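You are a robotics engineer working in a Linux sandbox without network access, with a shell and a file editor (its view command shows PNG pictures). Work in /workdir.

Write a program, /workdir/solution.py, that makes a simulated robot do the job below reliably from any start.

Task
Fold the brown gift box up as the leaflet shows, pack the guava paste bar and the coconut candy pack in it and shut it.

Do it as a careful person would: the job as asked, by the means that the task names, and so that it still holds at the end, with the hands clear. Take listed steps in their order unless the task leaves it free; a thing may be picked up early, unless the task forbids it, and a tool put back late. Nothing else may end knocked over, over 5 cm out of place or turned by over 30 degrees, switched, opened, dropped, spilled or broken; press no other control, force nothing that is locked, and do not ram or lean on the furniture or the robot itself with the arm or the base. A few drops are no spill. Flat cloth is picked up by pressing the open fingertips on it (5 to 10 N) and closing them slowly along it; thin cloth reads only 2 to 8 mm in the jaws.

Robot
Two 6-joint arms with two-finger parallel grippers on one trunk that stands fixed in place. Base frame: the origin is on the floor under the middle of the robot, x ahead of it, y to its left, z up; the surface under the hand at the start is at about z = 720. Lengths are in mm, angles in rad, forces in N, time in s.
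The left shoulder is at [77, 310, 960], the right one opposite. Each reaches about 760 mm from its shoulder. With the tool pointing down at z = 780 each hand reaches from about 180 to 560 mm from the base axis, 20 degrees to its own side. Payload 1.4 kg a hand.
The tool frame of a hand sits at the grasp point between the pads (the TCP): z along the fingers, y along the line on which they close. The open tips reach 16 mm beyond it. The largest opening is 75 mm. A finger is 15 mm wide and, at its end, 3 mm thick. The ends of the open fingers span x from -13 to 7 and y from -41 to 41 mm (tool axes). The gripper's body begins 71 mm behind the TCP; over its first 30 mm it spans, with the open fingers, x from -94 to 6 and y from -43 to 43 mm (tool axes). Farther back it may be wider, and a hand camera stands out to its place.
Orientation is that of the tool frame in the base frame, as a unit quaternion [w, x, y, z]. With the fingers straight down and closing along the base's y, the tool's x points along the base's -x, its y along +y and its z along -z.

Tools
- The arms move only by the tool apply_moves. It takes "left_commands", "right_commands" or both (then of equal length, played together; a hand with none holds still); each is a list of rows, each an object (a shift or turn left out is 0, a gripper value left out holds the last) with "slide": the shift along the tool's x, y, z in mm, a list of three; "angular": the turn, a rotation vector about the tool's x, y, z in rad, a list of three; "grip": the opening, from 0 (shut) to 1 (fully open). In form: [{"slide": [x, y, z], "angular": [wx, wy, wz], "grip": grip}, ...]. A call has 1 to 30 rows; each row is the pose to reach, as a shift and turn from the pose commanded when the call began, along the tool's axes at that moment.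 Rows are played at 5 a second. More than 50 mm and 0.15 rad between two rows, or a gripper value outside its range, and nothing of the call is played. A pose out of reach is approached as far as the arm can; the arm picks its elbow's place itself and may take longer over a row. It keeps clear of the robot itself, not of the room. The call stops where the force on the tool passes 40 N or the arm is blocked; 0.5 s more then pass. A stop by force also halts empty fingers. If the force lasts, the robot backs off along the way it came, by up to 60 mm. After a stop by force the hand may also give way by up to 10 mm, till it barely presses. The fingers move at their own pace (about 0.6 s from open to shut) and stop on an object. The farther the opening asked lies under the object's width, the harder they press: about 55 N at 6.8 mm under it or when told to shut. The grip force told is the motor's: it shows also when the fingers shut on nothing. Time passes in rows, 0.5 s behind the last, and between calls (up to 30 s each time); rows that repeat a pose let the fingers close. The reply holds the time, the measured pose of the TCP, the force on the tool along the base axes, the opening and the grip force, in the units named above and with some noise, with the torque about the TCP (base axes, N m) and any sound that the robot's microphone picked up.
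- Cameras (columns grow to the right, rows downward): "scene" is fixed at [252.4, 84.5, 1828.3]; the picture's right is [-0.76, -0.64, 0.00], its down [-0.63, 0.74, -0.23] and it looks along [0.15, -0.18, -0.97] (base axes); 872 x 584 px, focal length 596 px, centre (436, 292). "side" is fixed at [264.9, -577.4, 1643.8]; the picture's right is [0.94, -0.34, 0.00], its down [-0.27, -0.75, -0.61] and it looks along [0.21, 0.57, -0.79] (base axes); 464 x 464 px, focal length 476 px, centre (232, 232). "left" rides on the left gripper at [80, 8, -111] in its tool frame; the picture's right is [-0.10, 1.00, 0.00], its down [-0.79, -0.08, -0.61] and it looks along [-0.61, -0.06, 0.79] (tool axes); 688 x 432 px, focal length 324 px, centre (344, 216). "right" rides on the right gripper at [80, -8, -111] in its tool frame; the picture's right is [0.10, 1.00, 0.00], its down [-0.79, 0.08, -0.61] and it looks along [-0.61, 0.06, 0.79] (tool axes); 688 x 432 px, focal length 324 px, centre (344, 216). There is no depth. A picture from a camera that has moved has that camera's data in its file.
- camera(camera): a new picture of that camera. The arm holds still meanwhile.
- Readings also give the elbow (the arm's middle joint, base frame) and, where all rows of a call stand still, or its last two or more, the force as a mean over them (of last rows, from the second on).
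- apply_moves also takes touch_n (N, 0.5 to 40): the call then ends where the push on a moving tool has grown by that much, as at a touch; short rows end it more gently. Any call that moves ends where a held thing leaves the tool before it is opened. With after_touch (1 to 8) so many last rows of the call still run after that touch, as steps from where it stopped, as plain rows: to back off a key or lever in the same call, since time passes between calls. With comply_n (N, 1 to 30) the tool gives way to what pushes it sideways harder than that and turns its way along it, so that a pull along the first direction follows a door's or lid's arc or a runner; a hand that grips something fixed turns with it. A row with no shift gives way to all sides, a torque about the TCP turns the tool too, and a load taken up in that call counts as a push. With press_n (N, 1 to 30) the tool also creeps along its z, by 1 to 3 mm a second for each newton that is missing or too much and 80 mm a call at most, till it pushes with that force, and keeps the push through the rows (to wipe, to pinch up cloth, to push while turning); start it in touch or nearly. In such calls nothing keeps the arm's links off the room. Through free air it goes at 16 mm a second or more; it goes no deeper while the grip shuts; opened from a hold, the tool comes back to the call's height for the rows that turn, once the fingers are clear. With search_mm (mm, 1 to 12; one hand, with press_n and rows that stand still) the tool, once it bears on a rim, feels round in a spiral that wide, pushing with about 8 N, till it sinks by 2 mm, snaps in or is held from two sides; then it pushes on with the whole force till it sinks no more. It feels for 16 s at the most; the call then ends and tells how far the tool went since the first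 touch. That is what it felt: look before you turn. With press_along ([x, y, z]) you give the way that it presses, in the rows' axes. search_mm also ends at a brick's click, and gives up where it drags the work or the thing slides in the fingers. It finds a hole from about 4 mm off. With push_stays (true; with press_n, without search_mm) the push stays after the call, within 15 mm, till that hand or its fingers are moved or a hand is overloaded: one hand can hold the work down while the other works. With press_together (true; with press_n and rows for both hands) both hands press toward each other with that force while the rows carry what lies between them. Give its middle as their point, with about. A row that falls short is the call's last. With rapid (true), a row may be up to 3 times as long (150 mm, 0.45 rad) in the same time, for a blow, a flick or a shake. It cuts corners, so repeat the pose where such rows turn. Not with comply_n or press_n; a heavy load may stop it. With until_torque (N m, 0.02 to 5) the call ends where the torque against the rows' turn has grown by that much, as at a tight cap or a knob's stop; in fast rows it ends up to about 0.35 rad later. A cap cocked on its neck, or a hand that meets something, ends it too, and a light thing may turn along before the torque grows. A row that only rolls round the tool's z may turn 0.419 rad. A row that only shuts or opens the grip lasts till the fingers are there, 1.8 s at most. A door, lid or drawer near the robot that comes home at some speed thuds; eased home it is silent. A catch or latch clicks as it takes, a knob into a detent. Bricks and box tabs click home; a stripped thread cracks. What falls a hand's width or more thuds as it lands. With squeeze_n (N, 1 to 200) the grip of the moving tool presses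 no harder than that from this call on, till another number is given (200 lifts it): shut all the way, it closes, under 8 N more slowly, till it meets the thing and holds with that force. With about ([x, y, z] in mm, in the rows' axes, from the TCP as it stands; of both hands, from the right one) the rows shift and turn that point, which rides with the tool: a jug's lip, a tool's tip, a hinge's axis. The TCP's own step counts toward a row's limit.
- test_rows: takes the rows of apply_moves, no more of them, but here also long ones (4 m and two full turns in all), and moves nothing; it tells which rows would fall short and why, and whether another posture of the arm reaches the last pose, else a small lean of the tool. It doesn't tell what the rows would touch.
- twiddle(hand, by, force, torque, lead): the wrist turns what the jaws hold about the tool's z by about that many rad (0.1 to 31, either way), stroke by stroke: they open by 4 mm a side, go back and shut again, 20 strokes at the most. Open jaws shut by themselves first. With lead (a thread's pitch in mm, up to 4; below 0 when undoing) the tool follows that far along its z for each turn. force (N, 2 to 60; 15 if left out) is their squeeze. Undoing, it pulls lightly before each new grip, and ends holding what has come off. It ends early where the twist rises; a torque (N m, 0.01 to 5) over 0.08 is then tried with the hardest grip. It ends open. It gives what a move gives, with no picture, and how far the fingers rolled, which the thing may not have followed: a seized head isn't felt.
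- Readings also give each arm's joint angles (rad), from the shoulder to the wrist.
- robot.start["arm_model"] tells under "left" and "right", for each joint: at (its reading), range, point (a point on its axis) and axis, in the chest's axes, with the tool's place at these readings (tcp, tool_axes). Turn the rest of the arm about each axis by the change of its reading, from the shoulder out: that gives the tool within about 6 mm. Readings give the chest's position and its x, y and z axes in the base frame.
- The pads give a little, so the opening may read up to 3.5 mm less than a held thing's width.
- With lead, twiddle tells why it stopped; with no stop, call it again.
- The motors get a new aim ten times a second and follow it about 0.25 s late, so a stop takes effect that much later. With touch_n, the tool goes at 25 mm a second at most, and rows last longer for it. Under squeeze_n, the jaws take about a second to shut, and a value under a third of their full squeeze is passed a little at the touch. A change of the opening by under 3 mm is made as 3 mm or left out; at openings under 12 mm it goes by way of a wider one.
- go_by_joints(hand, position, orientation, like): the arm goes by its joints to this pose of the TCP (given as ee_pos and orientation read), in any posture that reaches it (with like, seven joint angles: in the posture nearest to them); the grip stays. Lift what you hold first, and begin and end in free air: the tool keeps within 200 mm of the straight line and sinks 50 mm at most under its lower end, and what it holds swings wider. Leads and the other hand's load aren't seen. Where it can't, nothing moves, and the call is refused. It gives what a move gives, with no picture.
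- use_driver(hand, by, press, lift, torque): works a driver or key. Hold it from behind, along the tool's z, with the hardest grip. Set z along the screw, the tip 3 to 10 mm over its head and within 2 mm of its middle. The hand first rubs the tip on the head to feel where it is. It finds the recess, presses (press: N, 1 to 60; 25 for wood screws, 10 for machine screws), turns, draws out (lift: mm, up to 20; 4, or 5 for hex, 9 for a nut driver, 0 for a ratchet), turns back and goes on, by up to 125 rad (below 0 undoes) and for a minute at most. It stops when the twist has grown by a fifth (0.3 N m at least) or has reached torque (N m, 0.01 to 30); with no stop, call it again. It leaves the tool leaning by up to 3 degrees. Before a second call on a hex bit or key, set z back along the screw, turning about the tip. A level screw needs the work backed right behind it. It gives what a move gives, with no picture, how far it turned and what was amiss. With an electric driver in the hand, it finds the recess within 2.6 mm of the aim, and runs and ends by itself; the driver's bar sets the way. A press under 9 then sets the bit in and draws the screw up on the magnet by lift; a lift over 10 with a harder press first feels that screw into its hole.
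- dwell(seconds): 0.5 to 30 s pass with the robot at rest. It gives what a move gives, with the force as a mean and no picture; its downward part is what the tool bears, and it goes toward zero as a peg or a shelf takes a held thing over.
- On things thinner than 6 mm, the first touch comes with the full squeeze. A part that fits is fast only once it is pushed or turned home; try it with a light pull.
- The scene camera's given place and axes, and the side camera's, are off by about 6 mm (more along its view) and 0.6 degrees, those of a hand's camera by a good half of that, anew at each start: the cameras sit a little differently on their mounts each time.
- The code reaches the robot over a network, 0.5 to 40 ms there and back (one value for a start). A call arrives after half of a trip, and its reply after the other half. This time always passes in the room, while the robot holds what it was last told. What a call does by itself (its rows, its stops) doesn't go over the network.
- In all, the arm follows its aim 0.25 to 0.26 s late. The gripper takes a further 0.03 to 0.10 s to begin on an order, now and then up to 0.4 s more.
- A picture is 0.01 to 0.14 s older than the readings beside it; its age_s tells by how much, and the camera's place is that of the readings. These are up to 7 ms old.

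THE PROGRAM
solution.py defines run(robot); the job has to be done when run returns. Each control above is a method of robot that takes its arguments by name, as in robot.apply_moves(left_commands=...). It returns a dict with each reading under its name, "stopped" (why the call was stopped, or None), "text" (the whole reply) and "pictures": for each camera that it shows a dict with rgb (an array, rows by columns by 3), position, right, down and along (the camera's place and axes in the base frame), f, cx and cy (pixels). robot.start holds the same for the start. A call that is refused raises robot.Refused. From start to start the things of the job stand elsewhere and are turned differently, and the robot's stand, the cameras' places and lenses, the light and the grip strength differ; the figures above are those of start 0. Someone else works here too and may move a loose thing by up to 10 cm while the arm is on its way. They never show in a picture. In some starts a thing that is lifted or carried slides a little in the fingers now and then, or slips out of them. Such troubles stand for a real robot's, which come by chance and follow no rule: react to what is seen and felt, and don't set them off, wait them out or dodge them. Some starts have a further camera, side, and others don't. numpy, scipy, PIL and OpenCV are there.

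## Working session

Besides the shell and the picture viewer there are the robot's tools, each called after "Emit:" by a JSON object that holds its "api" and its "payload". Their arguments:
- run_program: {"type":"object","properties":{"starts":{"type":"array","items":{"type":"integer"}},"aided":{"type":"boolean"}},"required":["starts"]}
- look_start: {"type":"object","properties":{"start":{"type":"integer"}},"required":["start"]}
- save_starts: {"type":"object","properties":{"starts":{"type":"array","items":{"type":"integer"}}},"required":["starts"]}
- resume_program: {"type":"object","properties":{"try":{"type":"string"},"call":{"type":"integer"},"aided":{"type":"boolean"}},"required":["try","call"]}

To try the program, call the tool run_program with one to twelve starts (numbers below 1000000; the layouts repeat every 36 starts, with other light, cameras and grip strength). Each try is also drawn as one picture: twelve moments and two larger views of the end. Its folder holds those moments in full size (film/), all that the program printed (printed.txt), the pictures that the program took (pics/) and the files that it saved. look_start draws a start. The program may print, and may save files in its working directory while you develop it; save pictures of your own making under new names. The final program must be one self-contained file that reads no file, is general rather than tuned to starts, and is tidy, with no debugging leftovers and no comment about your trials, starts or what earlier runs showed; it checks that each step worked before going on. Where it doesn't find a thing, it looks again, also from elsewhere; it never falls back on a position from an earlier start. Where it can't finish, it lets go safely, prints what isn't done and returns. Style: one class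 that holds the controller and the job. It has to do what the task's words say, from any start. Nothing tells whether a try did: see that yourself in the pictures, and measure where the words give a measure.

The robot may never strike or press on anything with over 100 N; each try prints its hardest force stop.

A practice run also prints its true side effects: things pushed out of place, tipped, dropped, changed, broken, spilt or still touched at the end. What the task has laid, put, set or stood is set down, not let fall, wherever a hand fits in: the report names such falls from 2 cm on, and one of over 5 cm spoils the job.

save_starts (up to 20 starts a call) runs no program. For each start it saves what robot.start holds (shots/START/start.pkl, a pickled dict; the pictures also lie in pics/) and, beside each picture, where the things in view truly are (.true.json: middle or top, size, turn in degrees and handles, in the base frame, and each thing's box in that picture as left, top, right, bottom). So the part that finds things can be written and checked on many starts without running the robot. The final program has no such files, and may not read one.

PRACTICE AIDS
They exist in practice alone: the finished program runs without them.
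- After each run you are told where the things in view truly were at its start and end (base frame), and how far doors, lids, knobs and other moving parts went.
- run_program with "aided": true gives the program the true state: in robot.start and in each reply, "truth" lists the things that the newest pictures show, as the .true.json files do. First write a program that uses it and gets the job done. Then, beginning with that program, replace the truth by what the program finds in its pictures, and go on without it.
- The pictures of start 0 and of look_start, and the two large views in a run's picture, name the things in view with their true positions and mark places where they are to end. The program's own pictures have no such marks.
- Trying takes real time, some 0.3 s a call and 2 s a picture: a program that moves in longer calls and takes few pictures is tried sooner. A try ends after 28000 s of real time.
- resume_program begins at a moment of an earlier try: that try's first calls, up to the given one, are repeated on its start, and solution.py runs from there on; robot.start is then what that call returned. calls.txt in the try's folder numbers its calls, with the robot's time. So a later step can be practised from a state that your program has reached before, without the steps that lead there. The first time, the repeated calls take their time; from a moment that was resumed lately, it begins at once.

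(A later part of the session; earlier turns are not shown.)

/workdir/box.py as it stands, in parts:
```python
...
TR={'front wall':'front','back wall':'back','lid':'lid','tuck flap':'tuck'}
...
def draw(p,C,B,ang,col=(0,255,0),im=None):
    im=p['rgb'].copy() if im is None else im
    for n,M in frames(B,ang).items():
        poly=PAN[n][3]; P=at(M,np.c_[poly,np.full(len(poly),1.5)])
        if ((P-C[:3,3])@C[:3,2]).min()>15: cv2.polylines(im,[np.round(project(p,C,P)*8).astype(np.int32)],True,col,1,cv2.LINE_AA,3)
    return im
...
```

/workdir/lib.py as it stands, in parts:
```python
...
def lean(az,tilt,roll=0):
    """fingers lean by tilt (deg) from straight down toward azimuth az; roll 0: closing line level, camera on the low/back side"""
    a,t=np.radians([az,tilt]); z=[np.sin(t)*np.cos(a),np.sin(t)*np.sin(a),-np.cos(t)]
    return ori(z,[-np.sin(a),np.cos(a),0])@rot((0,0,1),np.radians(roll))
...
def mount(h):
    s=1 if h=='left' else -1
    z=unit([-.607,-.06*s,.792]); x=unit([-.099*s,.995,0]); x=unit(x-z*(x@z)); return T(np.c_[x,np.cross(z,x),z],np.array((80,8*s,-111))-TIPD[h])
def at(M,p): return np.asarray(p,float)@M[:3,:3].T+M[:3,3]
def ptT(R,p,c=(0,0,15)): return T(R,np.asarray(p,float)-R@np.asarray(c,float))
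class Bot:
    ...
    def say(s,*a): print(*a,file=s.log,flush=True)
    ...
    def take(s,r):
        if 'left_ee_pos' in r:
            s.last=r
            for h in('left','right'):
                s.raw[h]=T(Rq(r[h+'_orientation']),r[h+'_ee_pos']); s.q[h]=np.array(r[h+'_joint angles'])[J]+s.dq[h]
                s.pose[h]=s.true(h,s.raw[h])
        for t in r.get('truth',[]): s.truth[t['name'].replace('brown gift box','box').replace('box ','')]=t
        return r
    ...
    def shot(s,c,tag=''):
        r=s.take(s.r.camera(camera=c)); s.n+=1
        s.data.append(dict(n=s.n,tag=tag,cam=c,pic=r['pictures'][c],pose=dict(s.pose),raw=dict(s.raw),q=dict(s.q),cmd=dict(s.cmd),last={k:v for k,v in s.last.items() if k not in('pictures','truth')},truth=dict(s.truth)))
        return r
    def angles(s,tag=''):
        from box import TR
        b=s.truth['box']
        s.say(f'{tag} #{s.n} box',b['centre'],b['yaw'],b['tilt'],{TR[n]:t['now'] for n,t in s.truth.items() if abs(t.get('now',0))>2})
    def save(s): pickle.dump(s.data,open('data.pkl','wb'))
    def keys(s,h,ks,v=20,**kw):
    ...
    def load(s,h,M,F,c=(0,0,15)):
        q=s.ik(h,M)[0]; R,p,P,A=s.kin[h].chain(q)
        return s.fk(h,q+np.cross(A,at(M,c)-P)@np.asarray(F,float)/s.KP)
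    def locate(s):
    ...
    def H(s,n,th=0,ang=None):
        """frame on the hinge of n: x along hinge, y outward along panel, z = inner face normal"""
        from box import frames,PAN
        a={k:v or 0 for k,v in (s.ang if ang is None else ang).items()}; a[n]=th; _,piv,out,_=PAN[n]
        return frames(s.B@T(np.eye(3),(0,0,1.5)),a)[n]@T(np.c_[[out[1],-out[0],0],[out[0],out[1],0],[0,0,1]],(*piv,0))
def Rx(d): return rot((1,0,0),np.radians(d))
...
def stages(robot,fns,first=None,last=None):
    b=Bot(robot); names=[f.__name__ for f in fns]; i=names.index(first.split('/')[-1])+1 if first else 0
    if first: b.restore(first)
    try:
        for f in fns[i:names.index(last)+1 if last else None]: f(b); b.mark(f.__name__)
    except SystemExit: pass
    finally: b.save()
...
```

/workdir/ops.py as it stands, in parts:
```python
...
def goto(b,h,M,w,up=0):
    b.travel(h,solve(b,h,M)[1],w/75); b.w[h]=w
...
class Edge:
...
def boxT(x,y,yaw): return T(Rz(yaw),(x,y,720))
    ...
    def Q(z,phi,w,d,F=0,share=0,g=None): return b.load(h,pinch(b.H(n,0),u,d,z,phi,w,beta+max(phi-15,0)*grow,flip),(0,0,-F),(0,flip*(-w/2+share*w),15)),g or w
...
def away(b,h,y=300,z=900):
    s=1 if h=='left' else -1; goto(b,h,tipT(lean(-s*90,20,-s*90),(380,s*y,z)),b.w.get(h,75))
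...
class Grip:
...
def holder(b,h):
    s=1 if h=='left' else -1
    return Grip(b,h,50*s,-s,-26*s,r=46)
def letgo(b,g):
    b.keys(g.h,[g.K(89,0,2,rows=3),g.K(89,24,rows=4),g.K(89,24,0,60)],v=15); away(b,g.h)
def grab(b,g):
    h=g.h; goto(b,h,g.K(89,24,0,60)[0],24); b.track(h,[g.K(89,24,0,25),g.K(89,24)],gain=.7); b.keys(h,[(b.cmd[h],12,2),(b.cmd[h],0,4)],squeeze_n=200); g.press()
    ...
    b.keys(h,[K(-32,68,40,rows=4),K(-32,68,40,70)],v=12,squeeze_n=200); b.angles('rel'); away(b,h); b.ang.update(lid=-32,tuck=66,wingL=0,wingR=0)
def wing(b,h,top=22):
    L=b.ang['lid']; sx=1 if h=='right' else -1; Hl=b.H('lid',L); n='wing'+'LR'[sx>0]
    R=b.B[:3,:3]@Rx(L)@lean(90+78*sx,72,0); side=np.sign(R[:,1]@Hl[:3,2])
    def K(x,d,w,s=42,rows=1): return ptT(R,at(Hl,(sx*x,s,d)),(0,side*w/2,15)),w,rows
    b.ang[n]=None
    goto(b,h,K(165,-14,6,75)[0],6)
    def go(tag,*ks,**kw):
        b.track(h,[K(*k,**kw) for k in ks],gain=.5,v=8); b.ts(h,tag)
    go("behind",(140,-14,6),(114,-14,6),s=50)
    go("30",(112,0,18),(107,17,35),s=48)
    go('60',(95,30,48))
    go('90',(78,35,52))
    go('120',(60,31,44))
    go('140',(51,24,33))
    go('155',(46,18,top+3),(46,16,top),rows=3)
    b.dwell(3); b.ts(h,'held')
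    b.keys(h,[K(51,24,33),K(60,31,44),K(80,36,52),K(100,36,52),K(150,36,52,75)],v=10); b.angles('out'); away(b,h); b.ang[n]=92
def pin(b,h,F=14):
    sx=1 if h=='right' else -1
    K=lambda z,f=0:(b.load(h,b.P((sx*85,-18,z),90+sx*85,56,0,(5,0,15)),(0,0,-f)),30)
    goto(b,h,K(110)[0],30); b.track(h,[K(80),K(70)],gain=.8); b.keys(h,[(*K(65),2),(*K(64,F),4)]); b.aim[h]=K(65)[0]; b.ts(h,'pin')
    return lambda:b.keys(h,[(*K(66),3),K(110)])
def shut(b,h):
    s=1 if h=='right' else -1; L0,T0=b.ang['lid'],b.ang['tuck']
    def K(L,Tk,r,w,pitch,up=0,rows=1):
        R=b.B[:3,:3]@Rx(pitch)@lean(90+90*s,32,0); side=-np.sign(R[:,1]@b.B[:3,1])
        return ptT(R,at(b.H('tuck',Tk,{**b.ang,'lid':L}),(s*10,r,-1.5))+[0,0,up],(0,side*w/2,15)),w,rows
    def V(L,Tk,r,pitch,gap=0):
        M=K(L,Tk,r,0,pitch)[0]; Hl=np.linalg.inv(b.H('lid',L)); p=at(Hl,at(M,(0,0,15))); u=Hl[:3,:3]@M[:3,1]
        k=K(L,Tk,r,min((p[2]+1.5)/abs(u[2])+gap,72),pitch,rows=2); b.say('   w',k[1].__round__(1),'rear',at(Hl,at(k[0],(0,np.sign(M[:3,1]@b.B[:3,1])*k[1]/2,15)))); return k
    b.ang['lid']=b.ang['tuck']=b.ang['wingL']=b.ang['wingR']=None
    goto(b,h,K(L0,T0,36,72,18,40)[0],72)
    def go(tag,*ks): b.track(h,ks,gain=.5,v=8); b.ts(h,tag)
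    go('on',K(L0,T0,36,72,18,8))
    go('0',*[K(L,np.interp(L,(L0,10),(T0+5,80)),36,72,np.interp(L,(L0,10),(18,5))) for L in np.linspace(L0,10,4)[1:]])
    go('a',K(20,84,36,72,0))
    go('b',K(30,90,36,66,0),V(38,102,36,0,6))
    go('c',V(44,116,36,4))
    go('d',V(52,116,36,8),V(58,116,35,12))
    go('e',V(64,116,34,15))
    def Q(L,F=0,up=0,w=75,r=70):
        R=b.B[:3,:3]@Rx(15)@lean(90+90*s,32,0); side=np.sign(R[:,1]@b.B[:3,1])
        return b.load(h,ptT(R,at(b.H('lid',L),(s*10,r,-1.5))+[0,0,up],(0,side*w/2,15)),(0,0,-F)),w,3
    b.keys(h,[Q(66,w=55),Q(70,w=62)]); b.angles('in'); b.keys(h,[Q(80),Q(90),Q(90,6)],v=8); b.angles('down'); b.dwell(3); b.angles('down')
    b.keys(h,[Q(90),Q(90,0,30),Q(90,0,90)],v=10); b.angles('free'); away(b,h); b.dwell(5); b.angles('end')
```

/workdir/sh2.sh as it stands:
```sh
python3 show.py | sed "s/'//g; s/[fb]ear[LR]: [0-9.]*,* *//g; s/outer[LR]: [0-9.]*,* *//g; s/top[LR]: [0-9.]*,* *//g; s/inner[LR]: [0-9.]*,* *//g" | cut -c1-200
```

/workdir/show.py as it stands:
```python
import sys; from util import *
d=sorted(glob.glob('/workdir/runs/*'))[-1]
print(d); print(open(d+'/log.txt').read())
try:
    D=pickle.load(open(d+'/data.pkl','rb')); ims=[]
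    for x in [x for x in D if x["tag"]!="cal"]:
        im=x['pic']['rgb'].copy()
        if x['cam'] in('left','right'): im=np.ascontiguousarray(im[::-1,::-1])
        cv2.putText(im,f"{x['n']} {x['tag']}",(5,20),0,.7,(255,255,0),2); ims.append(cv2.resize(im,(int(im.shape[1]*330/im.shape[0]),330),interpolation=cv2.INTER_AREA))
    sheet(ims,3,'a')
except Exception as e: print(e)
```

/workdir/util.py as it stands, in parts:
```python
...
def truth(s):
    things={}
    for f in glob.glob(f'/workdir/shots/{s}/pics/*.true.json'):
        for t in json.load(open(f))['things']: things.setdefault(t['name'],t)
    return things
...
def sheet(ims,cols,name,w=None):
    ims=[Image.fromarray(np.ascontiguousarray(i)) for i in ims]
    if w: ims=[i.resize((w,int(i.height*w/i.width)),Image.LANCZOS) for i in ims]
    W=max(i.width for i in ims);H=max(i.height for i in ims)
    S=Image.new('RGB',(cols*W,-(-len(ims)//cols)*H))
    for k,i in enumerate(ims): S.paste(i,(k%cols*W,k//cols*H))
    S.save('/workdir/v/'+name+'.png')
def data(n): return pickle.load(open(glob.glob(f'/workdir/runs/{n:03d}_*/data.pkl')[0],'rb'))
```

```bash
cd /workdir; bash sh2.sh
```

```text
/workdir/runs/056_start15
press #230 right pt [ 53.3 -57.1  42.2] off aim [ 3.3 -5.6 -5.3] push [  0.6  -0.5 -17.6] w 2.5
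      #230 box [420.0, -2.0, 722.0] -89.0 0 {front: 89.7, back: 89.4, tuck: 17.6}
at tuck #234 left pt [-42.2  44.9 193.7] off aim [-0.2 -0.2  1.4] push [ 1.   0.3 -0.3] w 40.0
      #234 box [420.0, -2.0, 722.0] -89.0 0 {front: 89.7, back: 89.4, tuck: 17.6}
grip #235 left pt [-42.5  44.5 192.2] off aim [-0.5 -0.6  0. ] push [0.4 0.  0. ] w 2.5
      #235 box [420.0, -2.0, 722.0] -89.0 0 {front: 89.7, back: 89.4, tuck: 18.4}
fold #236 left pt [-42.3  88.8 173.1] off aim [-0.3 -5.   7.5] push [ 2.8  2.4 -1.3] w 2.5
      #236 box [421.0, -2.0, 721.0] -90.0 0 {front: 89.7, back: 84.4, lid: -24.9, tuck: 67.1}
fold #237 left pt [-40.9 112.3 140.1] off aim [ 1.1 -3.1 13. ] push [ 2.1  2.  -1.8] w 2.5
      #237 box [421.0, -2.0, 721.0] -90.0 0 {front: 89.7, back: 84.7, lid: -48.5, tuck: 108.6}
held #238 box [421.0, -3.0, 721.0] -90.0 0 {front: 89.7, back: 84.8, lid: -48.6, tuck: 108.7}
fwd #239 box [421.0, -2.0, 721.0] -90.0 0 {front: 89.7, back: 88.4, lid: -29.3, tuck: 66.1}
rel #240 box [421.0, -2.0, 722.0] -90.0 0 {front: 89.7, back: 89.1, lid: -25.2, tuck: 60.4}
== mark tuck call 244
at pack #248 left pt [-327.1 -109.1    5.4] off aim [ 0.  -0.7  0.4] push [-0.1  0.2 -2.7] w 74.5
      #248 box [421.0, -2.0, 721.0] -90.0 0 {front: 89.7, back: 89.2, lid: -24.7, tuck: 60.4}
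held #249 left pt [-327.2 -109.6    4.7] off aim [-0.1 -1.1 -0.3] push [-0.   0.1 -1.7] w 46.8
      #249 box [421.0, -2.0, 721.0] -90.0 0 {front: 89.7, back: 89.2, lid: -24.7, tuck: 60.4}
down #257 left pt [ 1.7  5.6 11.9] off aim [1.7 1.6 3.9] push [ 0.   0.2 -2.4] w 46.8
      #257 box [421.0, -2.0, 726.0] -90.0 4 {front: 89.7, back: 89.2, lid: -24.7, tuck: 60.4}
{name: guava paste bar, centre: [426.0, -7.0, 740.0], size: [110.0, 48.0, 20.0], yaw: -89.0, tilt: 1, foot_top_z: [728.0, 751.0]}
out #259 left pt [-169.9    3.5   89.4] off aim [-169.9   -0.5   81.4] push [0.  0.1 0.2] w 55.8
      #259 box [421.0, -2.0, 721.0] -90.0 0 {front: 89.7, back: 89.1, lid: -25.4, tuck: 60.4}
[426.0, -7.0, 733.0] -89.0
at pack #265 right pt [ 424.1 -107.1    5.6] off aim [ 1.7 -1.9  0.6] push [-0.8  1.2 -3.5] w 75.0
      #265 box [421.0, -2.0, 721.0] -90.0 0 {front: 89.7, back: 89.1, lid: -25.4, tuck: 60.4}
held #266 right pt [ 423.3 -107.5    4.6] off aim [ 1.  -2.3 -0.4] push [-0.9  1.  -2.3] w 49.8
      #266 box [421.0, -2.0, 721.0] -90.0 0 {front: 89.7, back: 89.1, lid: -25.4, tuck: 60.4}
down #274 right pt [-0.5  5.8 28.3] off aim [-0.5  1.8  0.3] push [ 0.2 -0.3  0.9] w 49.8
      #274 box [421.0, -2.0, 721.0] -90.0 0 {front: 89.7, back: 89.1, lid: -26.0, tuck: 60.4}
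{name: coconut candy pack, centre: [426.0, 2.0, 755.0], size: [118.0, 50.0, 18.0], yaw: 91.0, tilt: 1, foot_top_z: [745.0, 765.0]}
out #276 right pt [172.9  -0.6  84.3] off aim [172.9  -4.6  56.3] push [-0.5  0.1  2.4] w 58.8
      #276 box [421.0, -2.0, 721.0] -90.0 0 {front: 89.7, back: 89.2, lid: -25.4, tuck: 60.4}
[426.0, 3.0, 752.0] 90.0
== mark packs call 278
press #283 left pt [-52.9 -55.4  44.3] off aim [-2.9 -3.9 -3.2] push [ -0.3  -0.3 -18.8] w 2.5
      #283 box [421.0, -2.0, 721.0] -90.0 0 {front: 89.7, back: 89.2, lid: -25.4, tuck: 60.4}
behind #287 right pt [115.7  87.   98.4] off aim [ 1.1 -2.6 -3.5] push [-0.3  0.6  0.9] w 6.0
      #287 box [421.0, -2.0, 721.0] -90.0 0 {front: 89.8, back: 89.3, lid: -25.4, tuck: 60.4}
30 #289 right pt [116.6  75.9  99.9] off aim [ 6.   2.1 -7.9] push [-1.1 -0.2  1.7] w 35.0
      #289 box [421.0, -2.0, 722.0] -90.0 0 {front: 90.0, back: 90.5, wingR: 12.8, lid: -25.4, tuck: 60.4}
60 #290 right pt [109.7  72.5 100. ] off aim [ 9.7  7.3 -5.4] push [-2.8 -1.2  1.3] w 47.8
      #290 box [421.0, -2.0, 722.0] -90.0 1 {front: 90.4, back: 91.2, wingR: 21.1, lid: -25.4, tuck: 60.4}
90 #291 right pt [95.7 69.4 99.5] off aim [12.3  6.9 -7.2] push [-4.9 -0.9  0.8] w 51.5
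      #291 box [421.0, -2.0, 722.0] -90.0 1 {front: 90.6, back: 91.2, wingR: 42.1, lid: -11.2, tuck: 60.4}
120 #292 right pt [79.1 69.8 99.6] off aim [14.6  7.3 -7. ] push [-6.8 -1.   0.2] w 43.5
      #292 box [424.0, 1.0, 722.0] -87.0 0 {front: 90.2, back: 91.2, wingR: 81.5, lid: -11.7, tuck: 60.4}
140 #293 right pt [ 56.1  58.9 101.6] off aim [ 1.7 -5.1 -4.2] push [-4.2 -0.   0.9] w 33.5
      #293 box [424.0, 1.0, 721.0] -87.0 0 {front: 90.2, back: 91.2, wingR: 126.7, lid: -24.1, tuck: 60.4}
155 #295 right pt [54.5 65.5 99.4] off aim [ 6.2 -0.8 -5.3] push [-4.3  0.8  0.5] w 21.8
      #295 box [424.0, 1.0, 721.0] -87.0 0 {front: 90.2, back: 91.2, wingR: 143.9, lid: -24.6, tuck: 60.4}
held #296 right pt [54.4 65.5 99.5] off aim [ 6.1 -0.8 -5.2] push [-4.3  0.8  0.5] w 21.8
      #296 box [424.0, 1.0, 721.0] -87.0 0 {front: 90.2, back: 91.2, wingR: 143.9, lid: -24.6, tuck: 60.4}
out #297 box [424.0, 1.0, 721.0] -87.0 0 {front: 90.2, back: 90.0, wingR: 82.7, lid: -24.9, tuck: 60.4}
== mark wingR call 301
press #306 right pt [ 53.8 -56.6  42.6] off aim [ 3.8 -5.1 -4.9] push [  0.3  -0.5 -18.1] w 2.5
      #306 box [422.0, 1.0, 721.0] -88.0 0 {front: 89.6, back: 90.0, wingR: 82.7, lid: -24.6, tuck: 60.2}
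behind #310 left pt [-114.6   87.4  102.4] off aim [ 0.  -0.3 -0.5] push [-0.5 -0.5  0.2] w 5.0
      #310 box [422.0, 1.0, 722.0] -88.0 0 {front: 89.7, back: 90.0, wingR: 82.7, lid: -24.6, tuck: 60.2}
30 #312 left pt [-115.    75.9  105.1] off aim [-4.4  4.3 -3. ] push [ 0.4 -1.1  0.3] w 35.0
      #312 box [422.0, 1.0, 722.0] -88.0 0 {front: 89.8, back: 90.0, wingR: 82.7, lid: -24.6, tuck: 60.2, wingL: 12.0}
60 #313 left pt [-107.    72.1  103.9] off aim [-7.   9.  -1.5] push [ 1.7 -2.   0.1] w 47.8
      #313 box [422.0, 1.0, 722.0] -88.0 0 {front: 90.1, back: 90.0, wingR: 82.7, lid: -24.6, tuck: 60.2, wingL: 19.4}
90 #314 left pt [-93.6  70.9 104.1] off aim [-10.2  10.7  -2.5] push [ 3.8 -2.  -0.3] w 51.5
      #314 box [422.0, 1.0, 723.0] -88.0 1 {front: 90.9, back: 90.0, wingR: 82.7, lid: -24.6, tuck: 60.2, wingL: 21.0}
120 #315 left pt [-70.6  70.3 106.8] off aim [-6.   9.9  0.2] push [ 3.4 -2.3 -0.4] w 43.2
      #315 box [422.0, 0.0, 722.0] -88.0 1 {front: 90.4, back: 90.0, wingR: 82.7, tuck: 60.2, wingL: 22.2}
140 #316 left pt [-58.7  68.1 108.9] off aim [-4.2  6.3  3. ] push [ 3.6 -1.7 -1. ] w 33.0
      #316 box [422.0, 0.0, 722.0] -88.0 0 {front: 90.2, back: 90.0, wingR: 82.7, lid: 2.5, tuck: 60.2, wingL: 23.9}
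155 #318 left pt [-49.5  67.8 107.2] off aim [-1.2  3.6  2.4] push [ 2.  -0.8 -1. ] w 21.8
      #318 box [422.0, 0.0, 722.0] -88.0 0 {front: 89.8, back: 90.0, wingR: 82.7, lid: 3.1, tuck: 60.2, wingL: 22.1}
held #319 left pt [-49.5  67.7 107. ] off aim [-1.2  3.5  2.1] push [ 1.9 -0.9 -1. ] w 21.8
      #319 box [422.0, 0.0, 722.0] -88.0 0 {front: 89.8, back: 90.0, wingR: 82.6, lid: 3.1, tuck: 60.2, wingL: 22.1}
out #320 box [418.0, 2.0, 722.0] -86.0 0 {front: 89.6, back: 91.1, wingR: 82.2, lid: -5.3, tuck: 60.2, wingL: 10.1}
== mark wingL call 324
pin #328 left pt [-84.1 -22.9  67.6] off aim [-1.8 -5.2 -1.5] push [  2.4   1.1 -15.6] w 30.5
      #328 box [420.0, 1.0, 721.0] -87.0 0 {front: 89.4, back: 90.9, wingR: 82.2, lid: -5.3, tuck: 59.9, wingL: 10.1}
on #330 right pt [ 11.2  63.2 202.7] off aim [ 1.2 -0.3 -1.3] push [-0.3  0.1  0.6] w 71.5
      #330 box [420.0, 1.0, 721.0] -87.0 0 {front: 89.4, back: 90.7, wingR: 82.2, lid: -5.3, tuck: 59.9, wingL: 10.1}
0 #333 right pt [ 10.9  30.9 166.3] off aim [ 0.9 -0.7  0.6] push [-0.1 -0.1 -0.5] w 71.5
      #333 box [420.0, 1.0, 721.0] -87.0 0 {front: 89.4, back: 90.8, wingR: 82.2, lid: 13.9, tuck: 76.9, wingL: 10.1}
a #334 right pt [  9.5  17.  151.8] off aim [-0.5  0.9  2.6] push [-0.3  0.1 -1. ] w 71.5
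      #334 box [420.0, 1.0, 721.0] -87.0 0 {front: 89.4, back: 90.9, wingR: 82.2, lid: 22.6, tuck: 81.0, wingL: 7.6}
   w 53.6 rear [10.  59.3 -6.2]
b #336 right pt [  7.8  -3.7 121.7] off aim [-2.2  5.   7.1] push [-0.3  0.2 -2.3] w 53.8
      #336 box [420.0, 1.0, 721.0] -87.0 0 {front: 89.4, back: 91.0, wingR: 82.8, lid: 24.6, tuck: 110.5, wingL: 4.1}
   w 45.7 rear [10.  54.7 -1.5]
c #337 right pt [  6.9   0.6 113.6] off aim [-3.1 10.4 10.9] push [-1.   0.  -4.1] w 45.8
      #337 box [419.0, 1.0, 721.0] -87.0 0 {front: 89.5, back: 91.1, wingR: 83.1, lid: 25.1, tuck: 125.6, wingL: 3.1}
   w 48.7 rear [10.  50.2 -1.5]
   w 49.2 rear [10.  49.1 -1.5]
d #339 right pt [ 4.5  3.  99.1] off aim [-5.5 17.8 13.1] push [-0.2 -2.1 -3.4] w 49.2
      #339 box [419.0, 1.0, 721.0] -87.0 0 {front: 89.5, back: 91.2, wingR: 82.8, lid: 24.5, tuck: 128.3, wingL: 4.1}
   w 50.8 rear [10.  46.6 -1.5]
e #340 right pt [ 3.6  3.8 95.1] off aim [-6.4 19.4 16. ] push [-0.6 -2.  -4.1] w 49.2
      #340 box [419.0, 1.0, 721.0] -87.0 0 {front: 89.5, back: 91.2, wingR: 82.8, lid: 24.5, tuck: 127.5, wingL: 4.1}
in #341 box [407.0, -6.0, 721.0] -95.0 0 {front: 89.5, back: 91.2, wingR: 82.8, lid: 24.5, tuck: 92.3, wingL: 6.5}
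down #342 box [407.0, -6.0, 721.0] -95.0 0 {front: 89.5, back: 91.2, wingR: 83.6, lid: 25.9, tuck: 86.9, wingL: 6.5}
down #343 box [407.0, -6.0, 721.0] -95.0 0 {front: 89.5, back: 91.2, wingR: 84.0, lid: 26.2, tuck: 86.9, wingL: 6.5}
free #344 box [366.0, -8.0, 721.0] -101.0 0 {front: 89.5, back: 91.2, wingR: 82.7, lid: 10.0, tuck: 72.9, wingL: 6.5}
end #346 box [366.0, -8.0, 721.0] -100.0 0 {front: 89.5, back: 90.3, wingR: 82.7, lid: -2.3, tuck: 72.6, wingL: 6.5}
== mark close call 350
```

View /workdir/v/a.png

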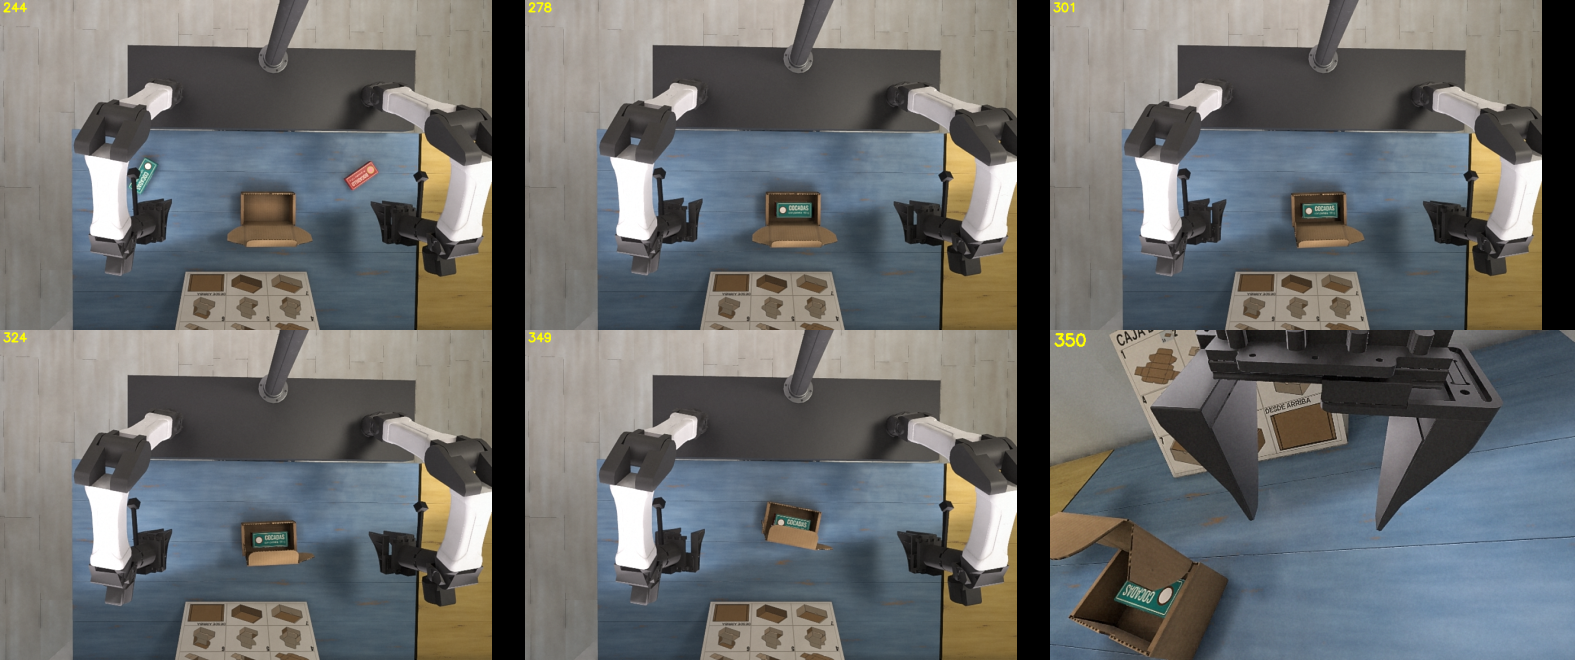

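```bash
cd /workdir; cat > solution.py <<'E'
import sys; sys.path.insert(0,'/workdir')
from ops import *
def packs(b): pass
def wingR(b):
    g=holder(b,'left'); grab(b,g); b.shot('scene','cal'); b.locate(); h='right'
    L=b.ang['lid']; sx=1; Hl=b.H('lid',L)
    R=b.B[:3,:3]@Rx(L)@lean(90+78*sx,72,0); side=np.sign(R[:,1]@Hl[:3,2])
    def K(x,d,w,s=50,rows=1): return ptT(R,at(Hl,(sx*x,s,d)),(0,side*w/2,15)),w,rows
    goto(b,h,K(165,-14,6,75)[0],6)
    for ks in(((140,-14,6),(120,-14,6)),((120,0,18),(118,17,35)),((112,30,48),),((104,40,58),)):
        b.track(h,[K(*k) for k in ks],gain=.5,v=8); b.ts(h,str(ks[-1])); b.say('  front tip',at(np.linalg.inv(Hl)@b.pose[h],(0,side*b.last[h+'_width']/2,15))); b.shot(h); b.shot('scene','cal')
def run(robot): stages(robot,[packs,wingR],'056/packs')
E
python3 dry.py
```

```text
call 283 ['wingR:5', 'grab:219', 'press:130', 'keys:127'] left near outerL 4 .. left near outerL 4 1
mark wingR
```

Emit:
{"api": "resume_program", "payload": {"try": "056_start15", "call": 278, "aided": true}}

```text
start 15: the program ran to its end; ended at 577 s after 21 calls; force stops 0; side effects: sweets box front is still touched; sweets box right dust is still touched; picture: runs/057_start15/film.png
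truly, at the start (base frame, mm): brown gift box middle [361.0, -76.0, 721.0], turned -96.0 degrees; guava paste bar middle [310.0, 324.0, 730.0], turned -55.0 degrees; brown gift box inside top [365.0, -77.0, 723.0], turned -96.0 degrees; coconut candy pack middle [317.0, -425.0, 729.0], turned -29.0 degrees; brown gift box left wall top middle [378.0, 78.0, 721.0], turned to -0.0 degrees (shut 90.0, open 0.0); brown gift box left front ear middle [292.0, 40.0, 721.0], turned to -0.0 degrees (shut 90.0, open 0.0); brown gift box left inner wall middle [382.0, 111.0, 721.0], turned to -0.0 degrees (shut 90.0, open 0.0); brown gift box left outer wall middle [374.0, 43.0, 721.0], turned to -0.0 degrees (shut 90.0, open 0.0); brown gift box right outer wall middle [347.0, -195.0, 721.0], turned to -0.0 degrees (shut 90.0, open 0.0); brown gift box right wall top middle [343.0, -230.0, 721.0], turned to -0.0 degrees (shut 90.0, open 0.0); brown gift box right inner wall middle [340.0, -264.0, 721.0], turned to -0.0 degrees (shut 90.0, open 0.0); brown gift box left back ear middle [454.0, 22.0, 721.0], turned to 0.0 degrees (shut 90.0, open 0.0); brown gift box right front ear middle [268.0, -174.0, 721.0], turned to -0.0 degrees (shut 90.0, open 0.0); brown gift box right back ear middle [430.0, -192.0, 721.0], turned to 0.0 degrees (shut 90.0, open 0.0); brown gift box front wall middle [279.0, -67.0, 721.0], turned to 0.0 degrees (shut 90.0, open 0.0); brown gift box back wall middle [443.0, -85.0, 721.0], turned to -0.0 degrees (shut 90.0, open 0.0)
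truly, at the end (base frame, mm): brown gift box middle [420.0, -2.0, 723.0], turned -90.0 degrees; guava paste bar middle [425.0, -7.0, 734.0], turned -89.0 degrees; brown gift box inside top [424.0, -2.0, 724.0], turned -90.0 degrees; coconut candy pack middle [425.0, 3.0, 753.0], turned 90.0 degrees; brown gift box right lid wing middle [468.0, -98.0, 839.0], turned to 34.2 degrees (shut 90.0, open 0.0); brown gift box left wall top middle [418.0, 83.0, 786.0], turned to 88.8 degrees (shut 90.0, open 0.0); brown gift box left inner wall middle [419.0, 79.0, 755.0], turned to 90.5 degrees (shut 90.0, open 0.0); brown gift box left outer wall middle [419.0, 86.0, 755.0], turned to 89.6 degrees (shut 90.0, open 0.0); brown gift box front wall middle [369.0, -3.0, 753.0], turned to 91.1 degrees (shut 90.0, open 0.0); brown gift box right wall top middle [420.0, -88.0, 786.0], turned to 91.1 degrees (shut 90.0, open 0.0); brown gift box right back ear middle [449.0, -87.0, 753.0], turned to 89.5 degrees (shut 90.0, open 0.0); brown gift box right outer wall middle [420.0, -91.0, 755.0], turned to 89.6 degrees (shut 90.0, open 0.0); brown gift box right inner wall middle [420.0, -84.0, 755.0], turned to 88.2 degrees (shut 90.0, open 0.0); brown gift box back wall middle [471.0, -2.0, 756.0], turned to 91.0 degrees (shut 90.0, open 0.0); brown gift box left lid wing middle [480.0, 98.0, 836.0], turned to -1.2 degrees (shut 90.0, open 0.0); brown gift box lid middle [480.0, -2.0, 836.0], turned to -15.1 degrees (shut 90.0, open 0.0)
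truly, parts that move: brown gift box left wall top turns from 90 (shut) to 0 (open) degrees: -0 at the start, -0 to 88.8 on the way, 88.8 at the end; brown gift box left front ear turns from 90 (shut) to 0 (open) degrees: -0 at the start, -0 to -0 on the way, -0 at the end; brown gift box left inner wall turns from 90 (shut) to 0 (open) degrees: -0 at the start, -0 to 90.5 on the way, 90.5 at the end; brown gift box left outer wall turns from 90 (shut) to 0 (open) degrees: -0 at the start, -0 to 89.6 on the way, 89.6 at the end; brown gift box right outer wall turns from 90 (shut) to 0 (open) degrees: -0 at the start, -0 to 89.6 on the way, 89.6 at the end; brown gift box right wall top turns from 90 (shut) to 0 (open) degrees: -0 at the start, -0 to 91.2 on the way, 91.1 at the end; brown gift box right inner wall turns from 90 (shut) to 0 (open) degrees: -0 at the start, -0 to 88.2 on the way, 88.2 at the end; brown gift box left back ear turns from 90 (shut) to 0 (open) degrees: 0 at the start, 0 to 89.4 on the way, 89.4 at the end
```

```bash
cd /workdir; bash sh2.sh; python3 - <<'E'
from util import *; from lib import *; from box import *
D=data(57); ims=[]
for x in D:
    if x['cam']!='right': continue
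    t=x['truth']; b=t['box']; ang={TR[n]:v['now'] for n,v in t.items() if n in TR}
    im=draw(x['pic'],x['pose']['right']@mount('right'),boxT(*b['centre'][:2],b['yaw']),ang)
    ims.append(im[::-1,::-1])
sheet(ims,2,'a')
E
```

```text
/workdir/runs/057_start15
press #283 left pt [-52.6 -55.4  44.7] off aim [-2.6 -3.9 -2.8] push [ -0.2  -0.3 -19. ] w 2.5
      #283 box [421.0, -2.0, 721.0] -90.0 0 {front: 89.8, back: 89.3, lid: -25.1, tuck: 60.4}
(120, -14, 6) #287 right pt [121.3  86.6  98.3] off aim [ 0.7 -2.7 -3.9] push [-0.1  0.1  1. ] w 6.0
      #287 box [421.0, -2.0, 721.0] -90.0 0 {front: 89.8, back: 89.3, lid: -25.1, tuck: 60.4}
  front tip [120.6  45.4 -13.3]
(118, 17, 35) #291 right pt [124.6  74.4 102.1] off aim [ 2.9  0.2 -7.6] push [ 0.6 -0.6  2.1] w 35.0
      #291 box [421.0, -2.0, 722.0] -90.0 1 {front: 90.5, back: 90.6, wingR: 11.5, lid: -15.8, tuck: 60.4}
  front tip [120.8  43.1  13.5]
(112, 30, 48) #294 right pt [124.4  71.9 103.8] off aim [ 7.4  3.6 -8.8] push [-0.8 -0.9  2.4] w 48.0
      #294 box [421.0, -2.0, 723.0] -90.0 2 {front: 91.2, back: 90.9, wingR: 17.7, lid: -15.5, tuck: 60.4}
  front tip [118.9  43.2  22.8]
(104, 40, 58) #297 right pt [117.7  65.7 107.1] off aim [ 7.7  2.  -7.8] push [-2.1 -0.7  2.1] w 57.8
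      #297 box [420.0, -2.0, 723.0] -90.0 2 {front: 91.1, back: 91.0, wingR: 34.2, lid: -15.1, tuck: 60.4}
  front tip [110.9  43.7  34.5]
== mark wingR call 299
```

View /workdir/v/a.png

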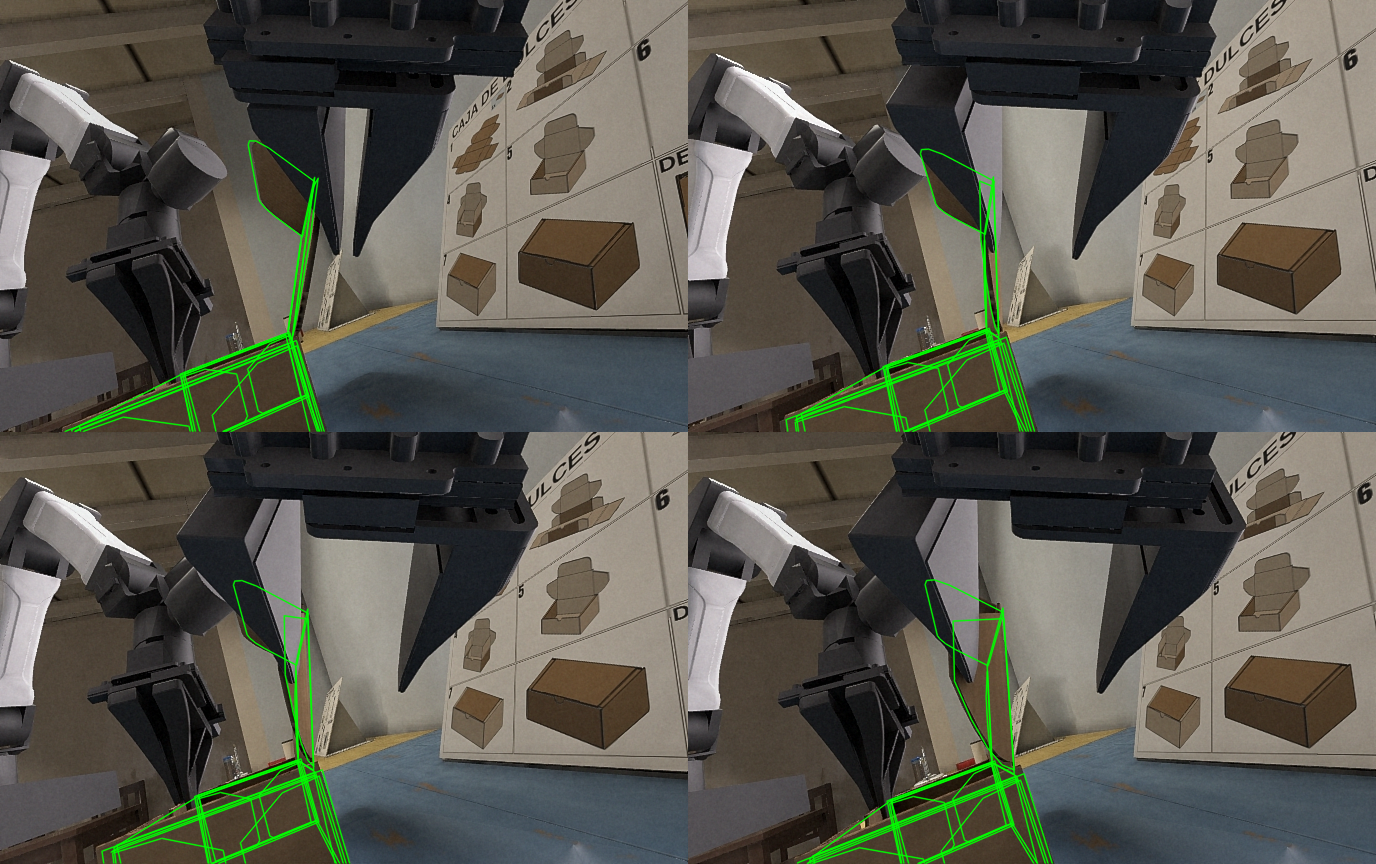

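```bash
cd /workdir; python3 - <<'E'
s=open('ops.py').read(); i=s.index('def wing('); j=s.index('def pin(')
s=s[:i]+'''def wing(b,h,top=158):
    L=b.ang['lid']; sx=1 if h=='right' else -1; Hl=b.H('lid',L); n='wing'+'LR'[sx>0]
    R=b.B[:3,:3]@Rx(L)@lean(90+78*sx,72,0); side=np.sign(R[:,1]@Hl[:3,2])
    def K(x,d,w,s=55,F=(0,0),rows=1):
        c=(0,side*w/2,15); return b.load(h,ptT(R,at(Hl,(sx*x,s,d)),c),Hl[:3,:3]@(sx*F[0],0,F[1]),c),w,rows
    def W(t,f=1,rows=1):
        I=lambda *v:np.interp(t,(0,15,60,90,120,160),v); c,si=np.cos(np.radians(t)),np.sin(np.radians(t))
        r=I(44,44,44,41,35,31); d=r*si+I(0,8,8,0,1,1.5); F=f*I(1,1.5,2,2,2,2)
        return K(76.5+r*c,d,d+I(16,16,16,12,6,2.5),I(55,55,55,52,43,42),(-F*si,F*max(c,0)),rows)
    b.ang[n]=None
    goto(b,h,K(165,-14,6,75)[0],6)
    def go(tag,*ks,gain=.3):
        b.track(h,ks,gain=gain,v=8); b.ts(h,tag); b.say('  front tip',at(np.linalg.inv(Hl)@b.pose[h],(0,side*b.last[h+'_width']/2,15)))
    go('behind',K(140,-14,6),K(121,-14,6),gain=.7)
    go('30',W(0),W(15),W(30))
    go('60',W(45),W(60))
    go('90',W(75),W(90))
    go('120',W(105),W(120))
    go('140',W(140))
    go('top',W(top-6,rows=2),W(top,rows=3))
    b.dwell(3); b.ts(h,'held')
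    b.keys(h,[W(t,0) for t in(140,120,105,90)]+[K(100,41,53),K(150,41,53,75)],v=10); b.angles('out'); away(b,h); b.ang[n]=92
'''+s[j:]
open('ops.py','w').write(s)
s=open('lib.py').read()
s=s.replace("        for t in r.get('truth',[]): s.truth[t['name'].replace('brown gift box','box').replace('box ','')]=t","        if r.get('truth'):\n            for t in s.truth.values(): t['old']=True\n        for t in r.get('truth',[]): s.truth[t['name'].replace('brown gift box','box').replace('box ','')]=dict(t)")
s=s.replace("{TR[n]:t['now'] for n,t in s.truth.items() if abs(t.get('now',0))>2}","{TR[n]:t['now'] for n,t in s.truth.items() if abs(t.get('now',0))>2 and not t.get('old')}")
open('lib.py','w').write(s)
E
cat > solution.py <<'E'
import sys; sys.path.insert(0,'/workdir')
from ops import *
def packs(b): pass
def wingR(b):
    g=holder(b,'left'); grab(b,g); b.shot('scene','cal'); b.locate(); wing(b,'right'); letgo(b,g); b.shot('scene'); b.locate()
def wingL(b):
    g=holder(b,'right'); grab(b,g); b.shot('scene','cal'); b.locate(); wing(b,'left'); letgo(b,g); b.shot('scene'); b.locate()
def close(b):
    free=pin(b,'left'); shut(b,'right'); free(); away(b,'left'); b.shot('scene'); b.shot('right'); b.locate()
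def run(robot): stages(robot,[packs,wingR,wingL,close],'056/packs')
E
python3 - <<'E'
s=open('/workdir/ops.py').read()
s=s.replace("b.keys(h,[Q(90),Q(90,0,30),Q(90,0,90)],v=10); b.angles('free'); away(b,h); b.dwell(5); b.angles('end')","b.keys(h,[Q(90),Q(90,0,30),Q(90,0,90)],v=10); b.angles('free'); away(b,h); b.dwell(5); b.angles('end')")
open('/workdir/ops.py','w').write(s)
E
python3 dry.py
```

```text
call 283 ['wingR:5', 'grab:219', 'press:130', 'keys:129'] left near outerL 4 .. left near outerL 4 1
call 297 ['wing:251', 'go:244', '_track:197', 'keys:129'] right near tuck 5 .. right near tuck 5 1
call 298 ['wing:251', 'go:244', '_track:197', 'keys:129'] right near tuck 3 .. right near tuck 2 2
mark wingR
call 321 ['wing:251', 'go:244', '_track:197', 'keys:129'] left near tuck 3 .. left near tuck 3 1
call 322 ['wing:251', 'go:244', '_track:197', 'keys:129'] left near tuck 2 .. left near tuck 1 2
mark wingL
mark close
```

Emit:
{"api": "resume_program", "payload": {"try": "056_start15", "call": 278, "aided": true}}

```text
start 15: the program ran to its end; ended at 696 s after 80 calls; force stops 0; side effects: none; picture: runs/058_start15/film.png
truly, at the start (base frame, mm): brown gift box middle [361.0, -76.0, 721.0], turned -96.0 degrees; guava paste bar middle [310.0, 324.0, 730.0], turned -55.0 degrees; brown gift box inside top [365.0, -77.0, 723.0], turned -96.0 degrees; coconut candy pack middle [317.0, -425.0, 729.0], turned -29.0 degrees; brown gift box left wall top middle [378.0, 78.0, 721.0], turned to -0.0 degrees (shut 90.0, open 0.0); brown gift box left front ear middle [292.0, 40.0, 721.0], turned to -0.0 degrees (shut 90.0, open 0.0); brown gift box left inner wall middle [382.0, 111.0, 721.0], turned to -0.0 degrees (shut 90.0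, open 0.0); brown gift box left outer wall middle [374.0, 43.0, 721.0], turned to -0.0 degrees (shut 90.0, open 0.0); brown gift box right outer wall middle [347.0, -195.0, 721.0], turned to -0.0 degrees (shut 90.0, open 0.0); brown gift box right wall top middle [343.0, -230.0, 721.0], turned to -0.0 degrees (shut 90.0, open 0.0); brown gift box right inner wall middle [340.0, -264.0, 721.0], turned to -0.0 degrees (shut 90.0, open 0.0); brown gift box left back ear middle [454.0, 22.0, 721.0], turned to 0.0 degrees (shut 90.0, open 0.0); brown gift box right front ear middle [268.0, -174.0, 721.0], turned to -0.0 degrees (shut 90.0, open 0.0); brown gift box right back ear middle [430.0, -192.0, 721.0], turned to 0.0 degrees (shut 90.0, open 0.0); brown gift box front wall middle [279.0, -67.0, 721.0], turned to 0.0 degrees (shut 90.0, open 0.0); brown gift box back wall middle [443.0, -85.0, 721.0], turned to -0.0 degrees (shut 90.0, open 0.0)
truly, at the end (base frame, mm): brown gift box middle [396.0, -13.0, 721.0], turned -102.0 degrees; guava paste bar middle [400.0, -18.0, 733.0], turned -102.0 degrees; brown gift box inside top [400.0, -14.0, 723.0], turned -102.0 degrees; coconut candy pack middle [402.0, -8.0, 752.0], turned 77.0 degrees; brown gift box right lid wing middle [395.0, -90.0, 825.0], turned to 93.7 degrees (shut 90.0, open 0.0); brown gift box right wall top middle [378.0, -96.0, 784.0], turned to 91.1 degrees (shut 90.0, open 0.0); brown gift box right outer wall middle [377.0, -99.0, 753.0], turned to 89.6 degrees (shut 90.0, open 0.0); brown gift box right back ear middle [407.0, -102.0, 752.0], turned to 89.4 degrees (shut 90.0, open 0.0); brown gift box right inner wall middle [379.0, -92.0, 754.0], turned to 88.3 degrees (shut 90.0, open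 0.0); brown gift box left lid wing middle [428.0, 58.0, 825.0], turned to 92.5 degrees (shut 90.0, open 0.0); brown gift box left wall top middle [415.0, 71.0, 785.0], turned to 88.9 degrees (shut 90.0, open 0.0); brown gift box left front ear middle [386.0, 77.0, 752.0], turned to 89.4 degrees (shut 90.0, open 0.0); brown gift box left outer wall middle [416.0, 74.0, 753.0], turned to 89.6 degrees (shut 90.0, open 0.0); brown gift box left inner wall middle [414.0, 67.0, 754.0], turned to 90.5 degrees (shut 90.0, open 0.0); brown gift box tuck flap middle [391.0, -12.0, 880.0], turned to 71.8 degrees (shut 90.0, open 0.0); brown gift box lid middle [433.0, -21.0, 832.0], turned to 17.6 degrees (shut 90.0, open 0.0)
truly, parts that move: brown gift box left wall top turns from 90 (shut) to 0 (open) degrees: -0 at the start, -0 to 88.9 on the way, 88.9 at the end; brown gift box left front ear turns from 90 (shut) to 0 (open) degrees: -0 at the start, -0 to 89.4 on the way, 89.4 at the end; brown gift box left inner wall turns from 90 (shut) to 0 (open) degrees: -0 at the start, -0 to 90.6 on the way, 90.5 at the end; brown gift box left outer wall turns from 90 (shut) to 0 (open) degrees: -0 at the start, -0 to 89.9 on the way, 89.6 at the end; brown gift box right outer wall turns from 90 (shut) to 0 (open) degrees: -0 at the start, -0 to 89.6 on the way, 89.6 at the end; brown gift box right wall top turns from 90 (shut) to 0 (open) degrees: -0 at the start, -0 to 91.2 on the way, 91.1 at the end; brown gift box right inner wall turns from 90 (shut) to 0 (open) degrees: -0 at the start, -0 to 88.3 on the way, 88.3 at the end; brown gift box left back ear turns from 90 (shut) to 0 (open) degrees: 0 at the start, 0 to 89.5 on the way, 89.4 at the end
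```

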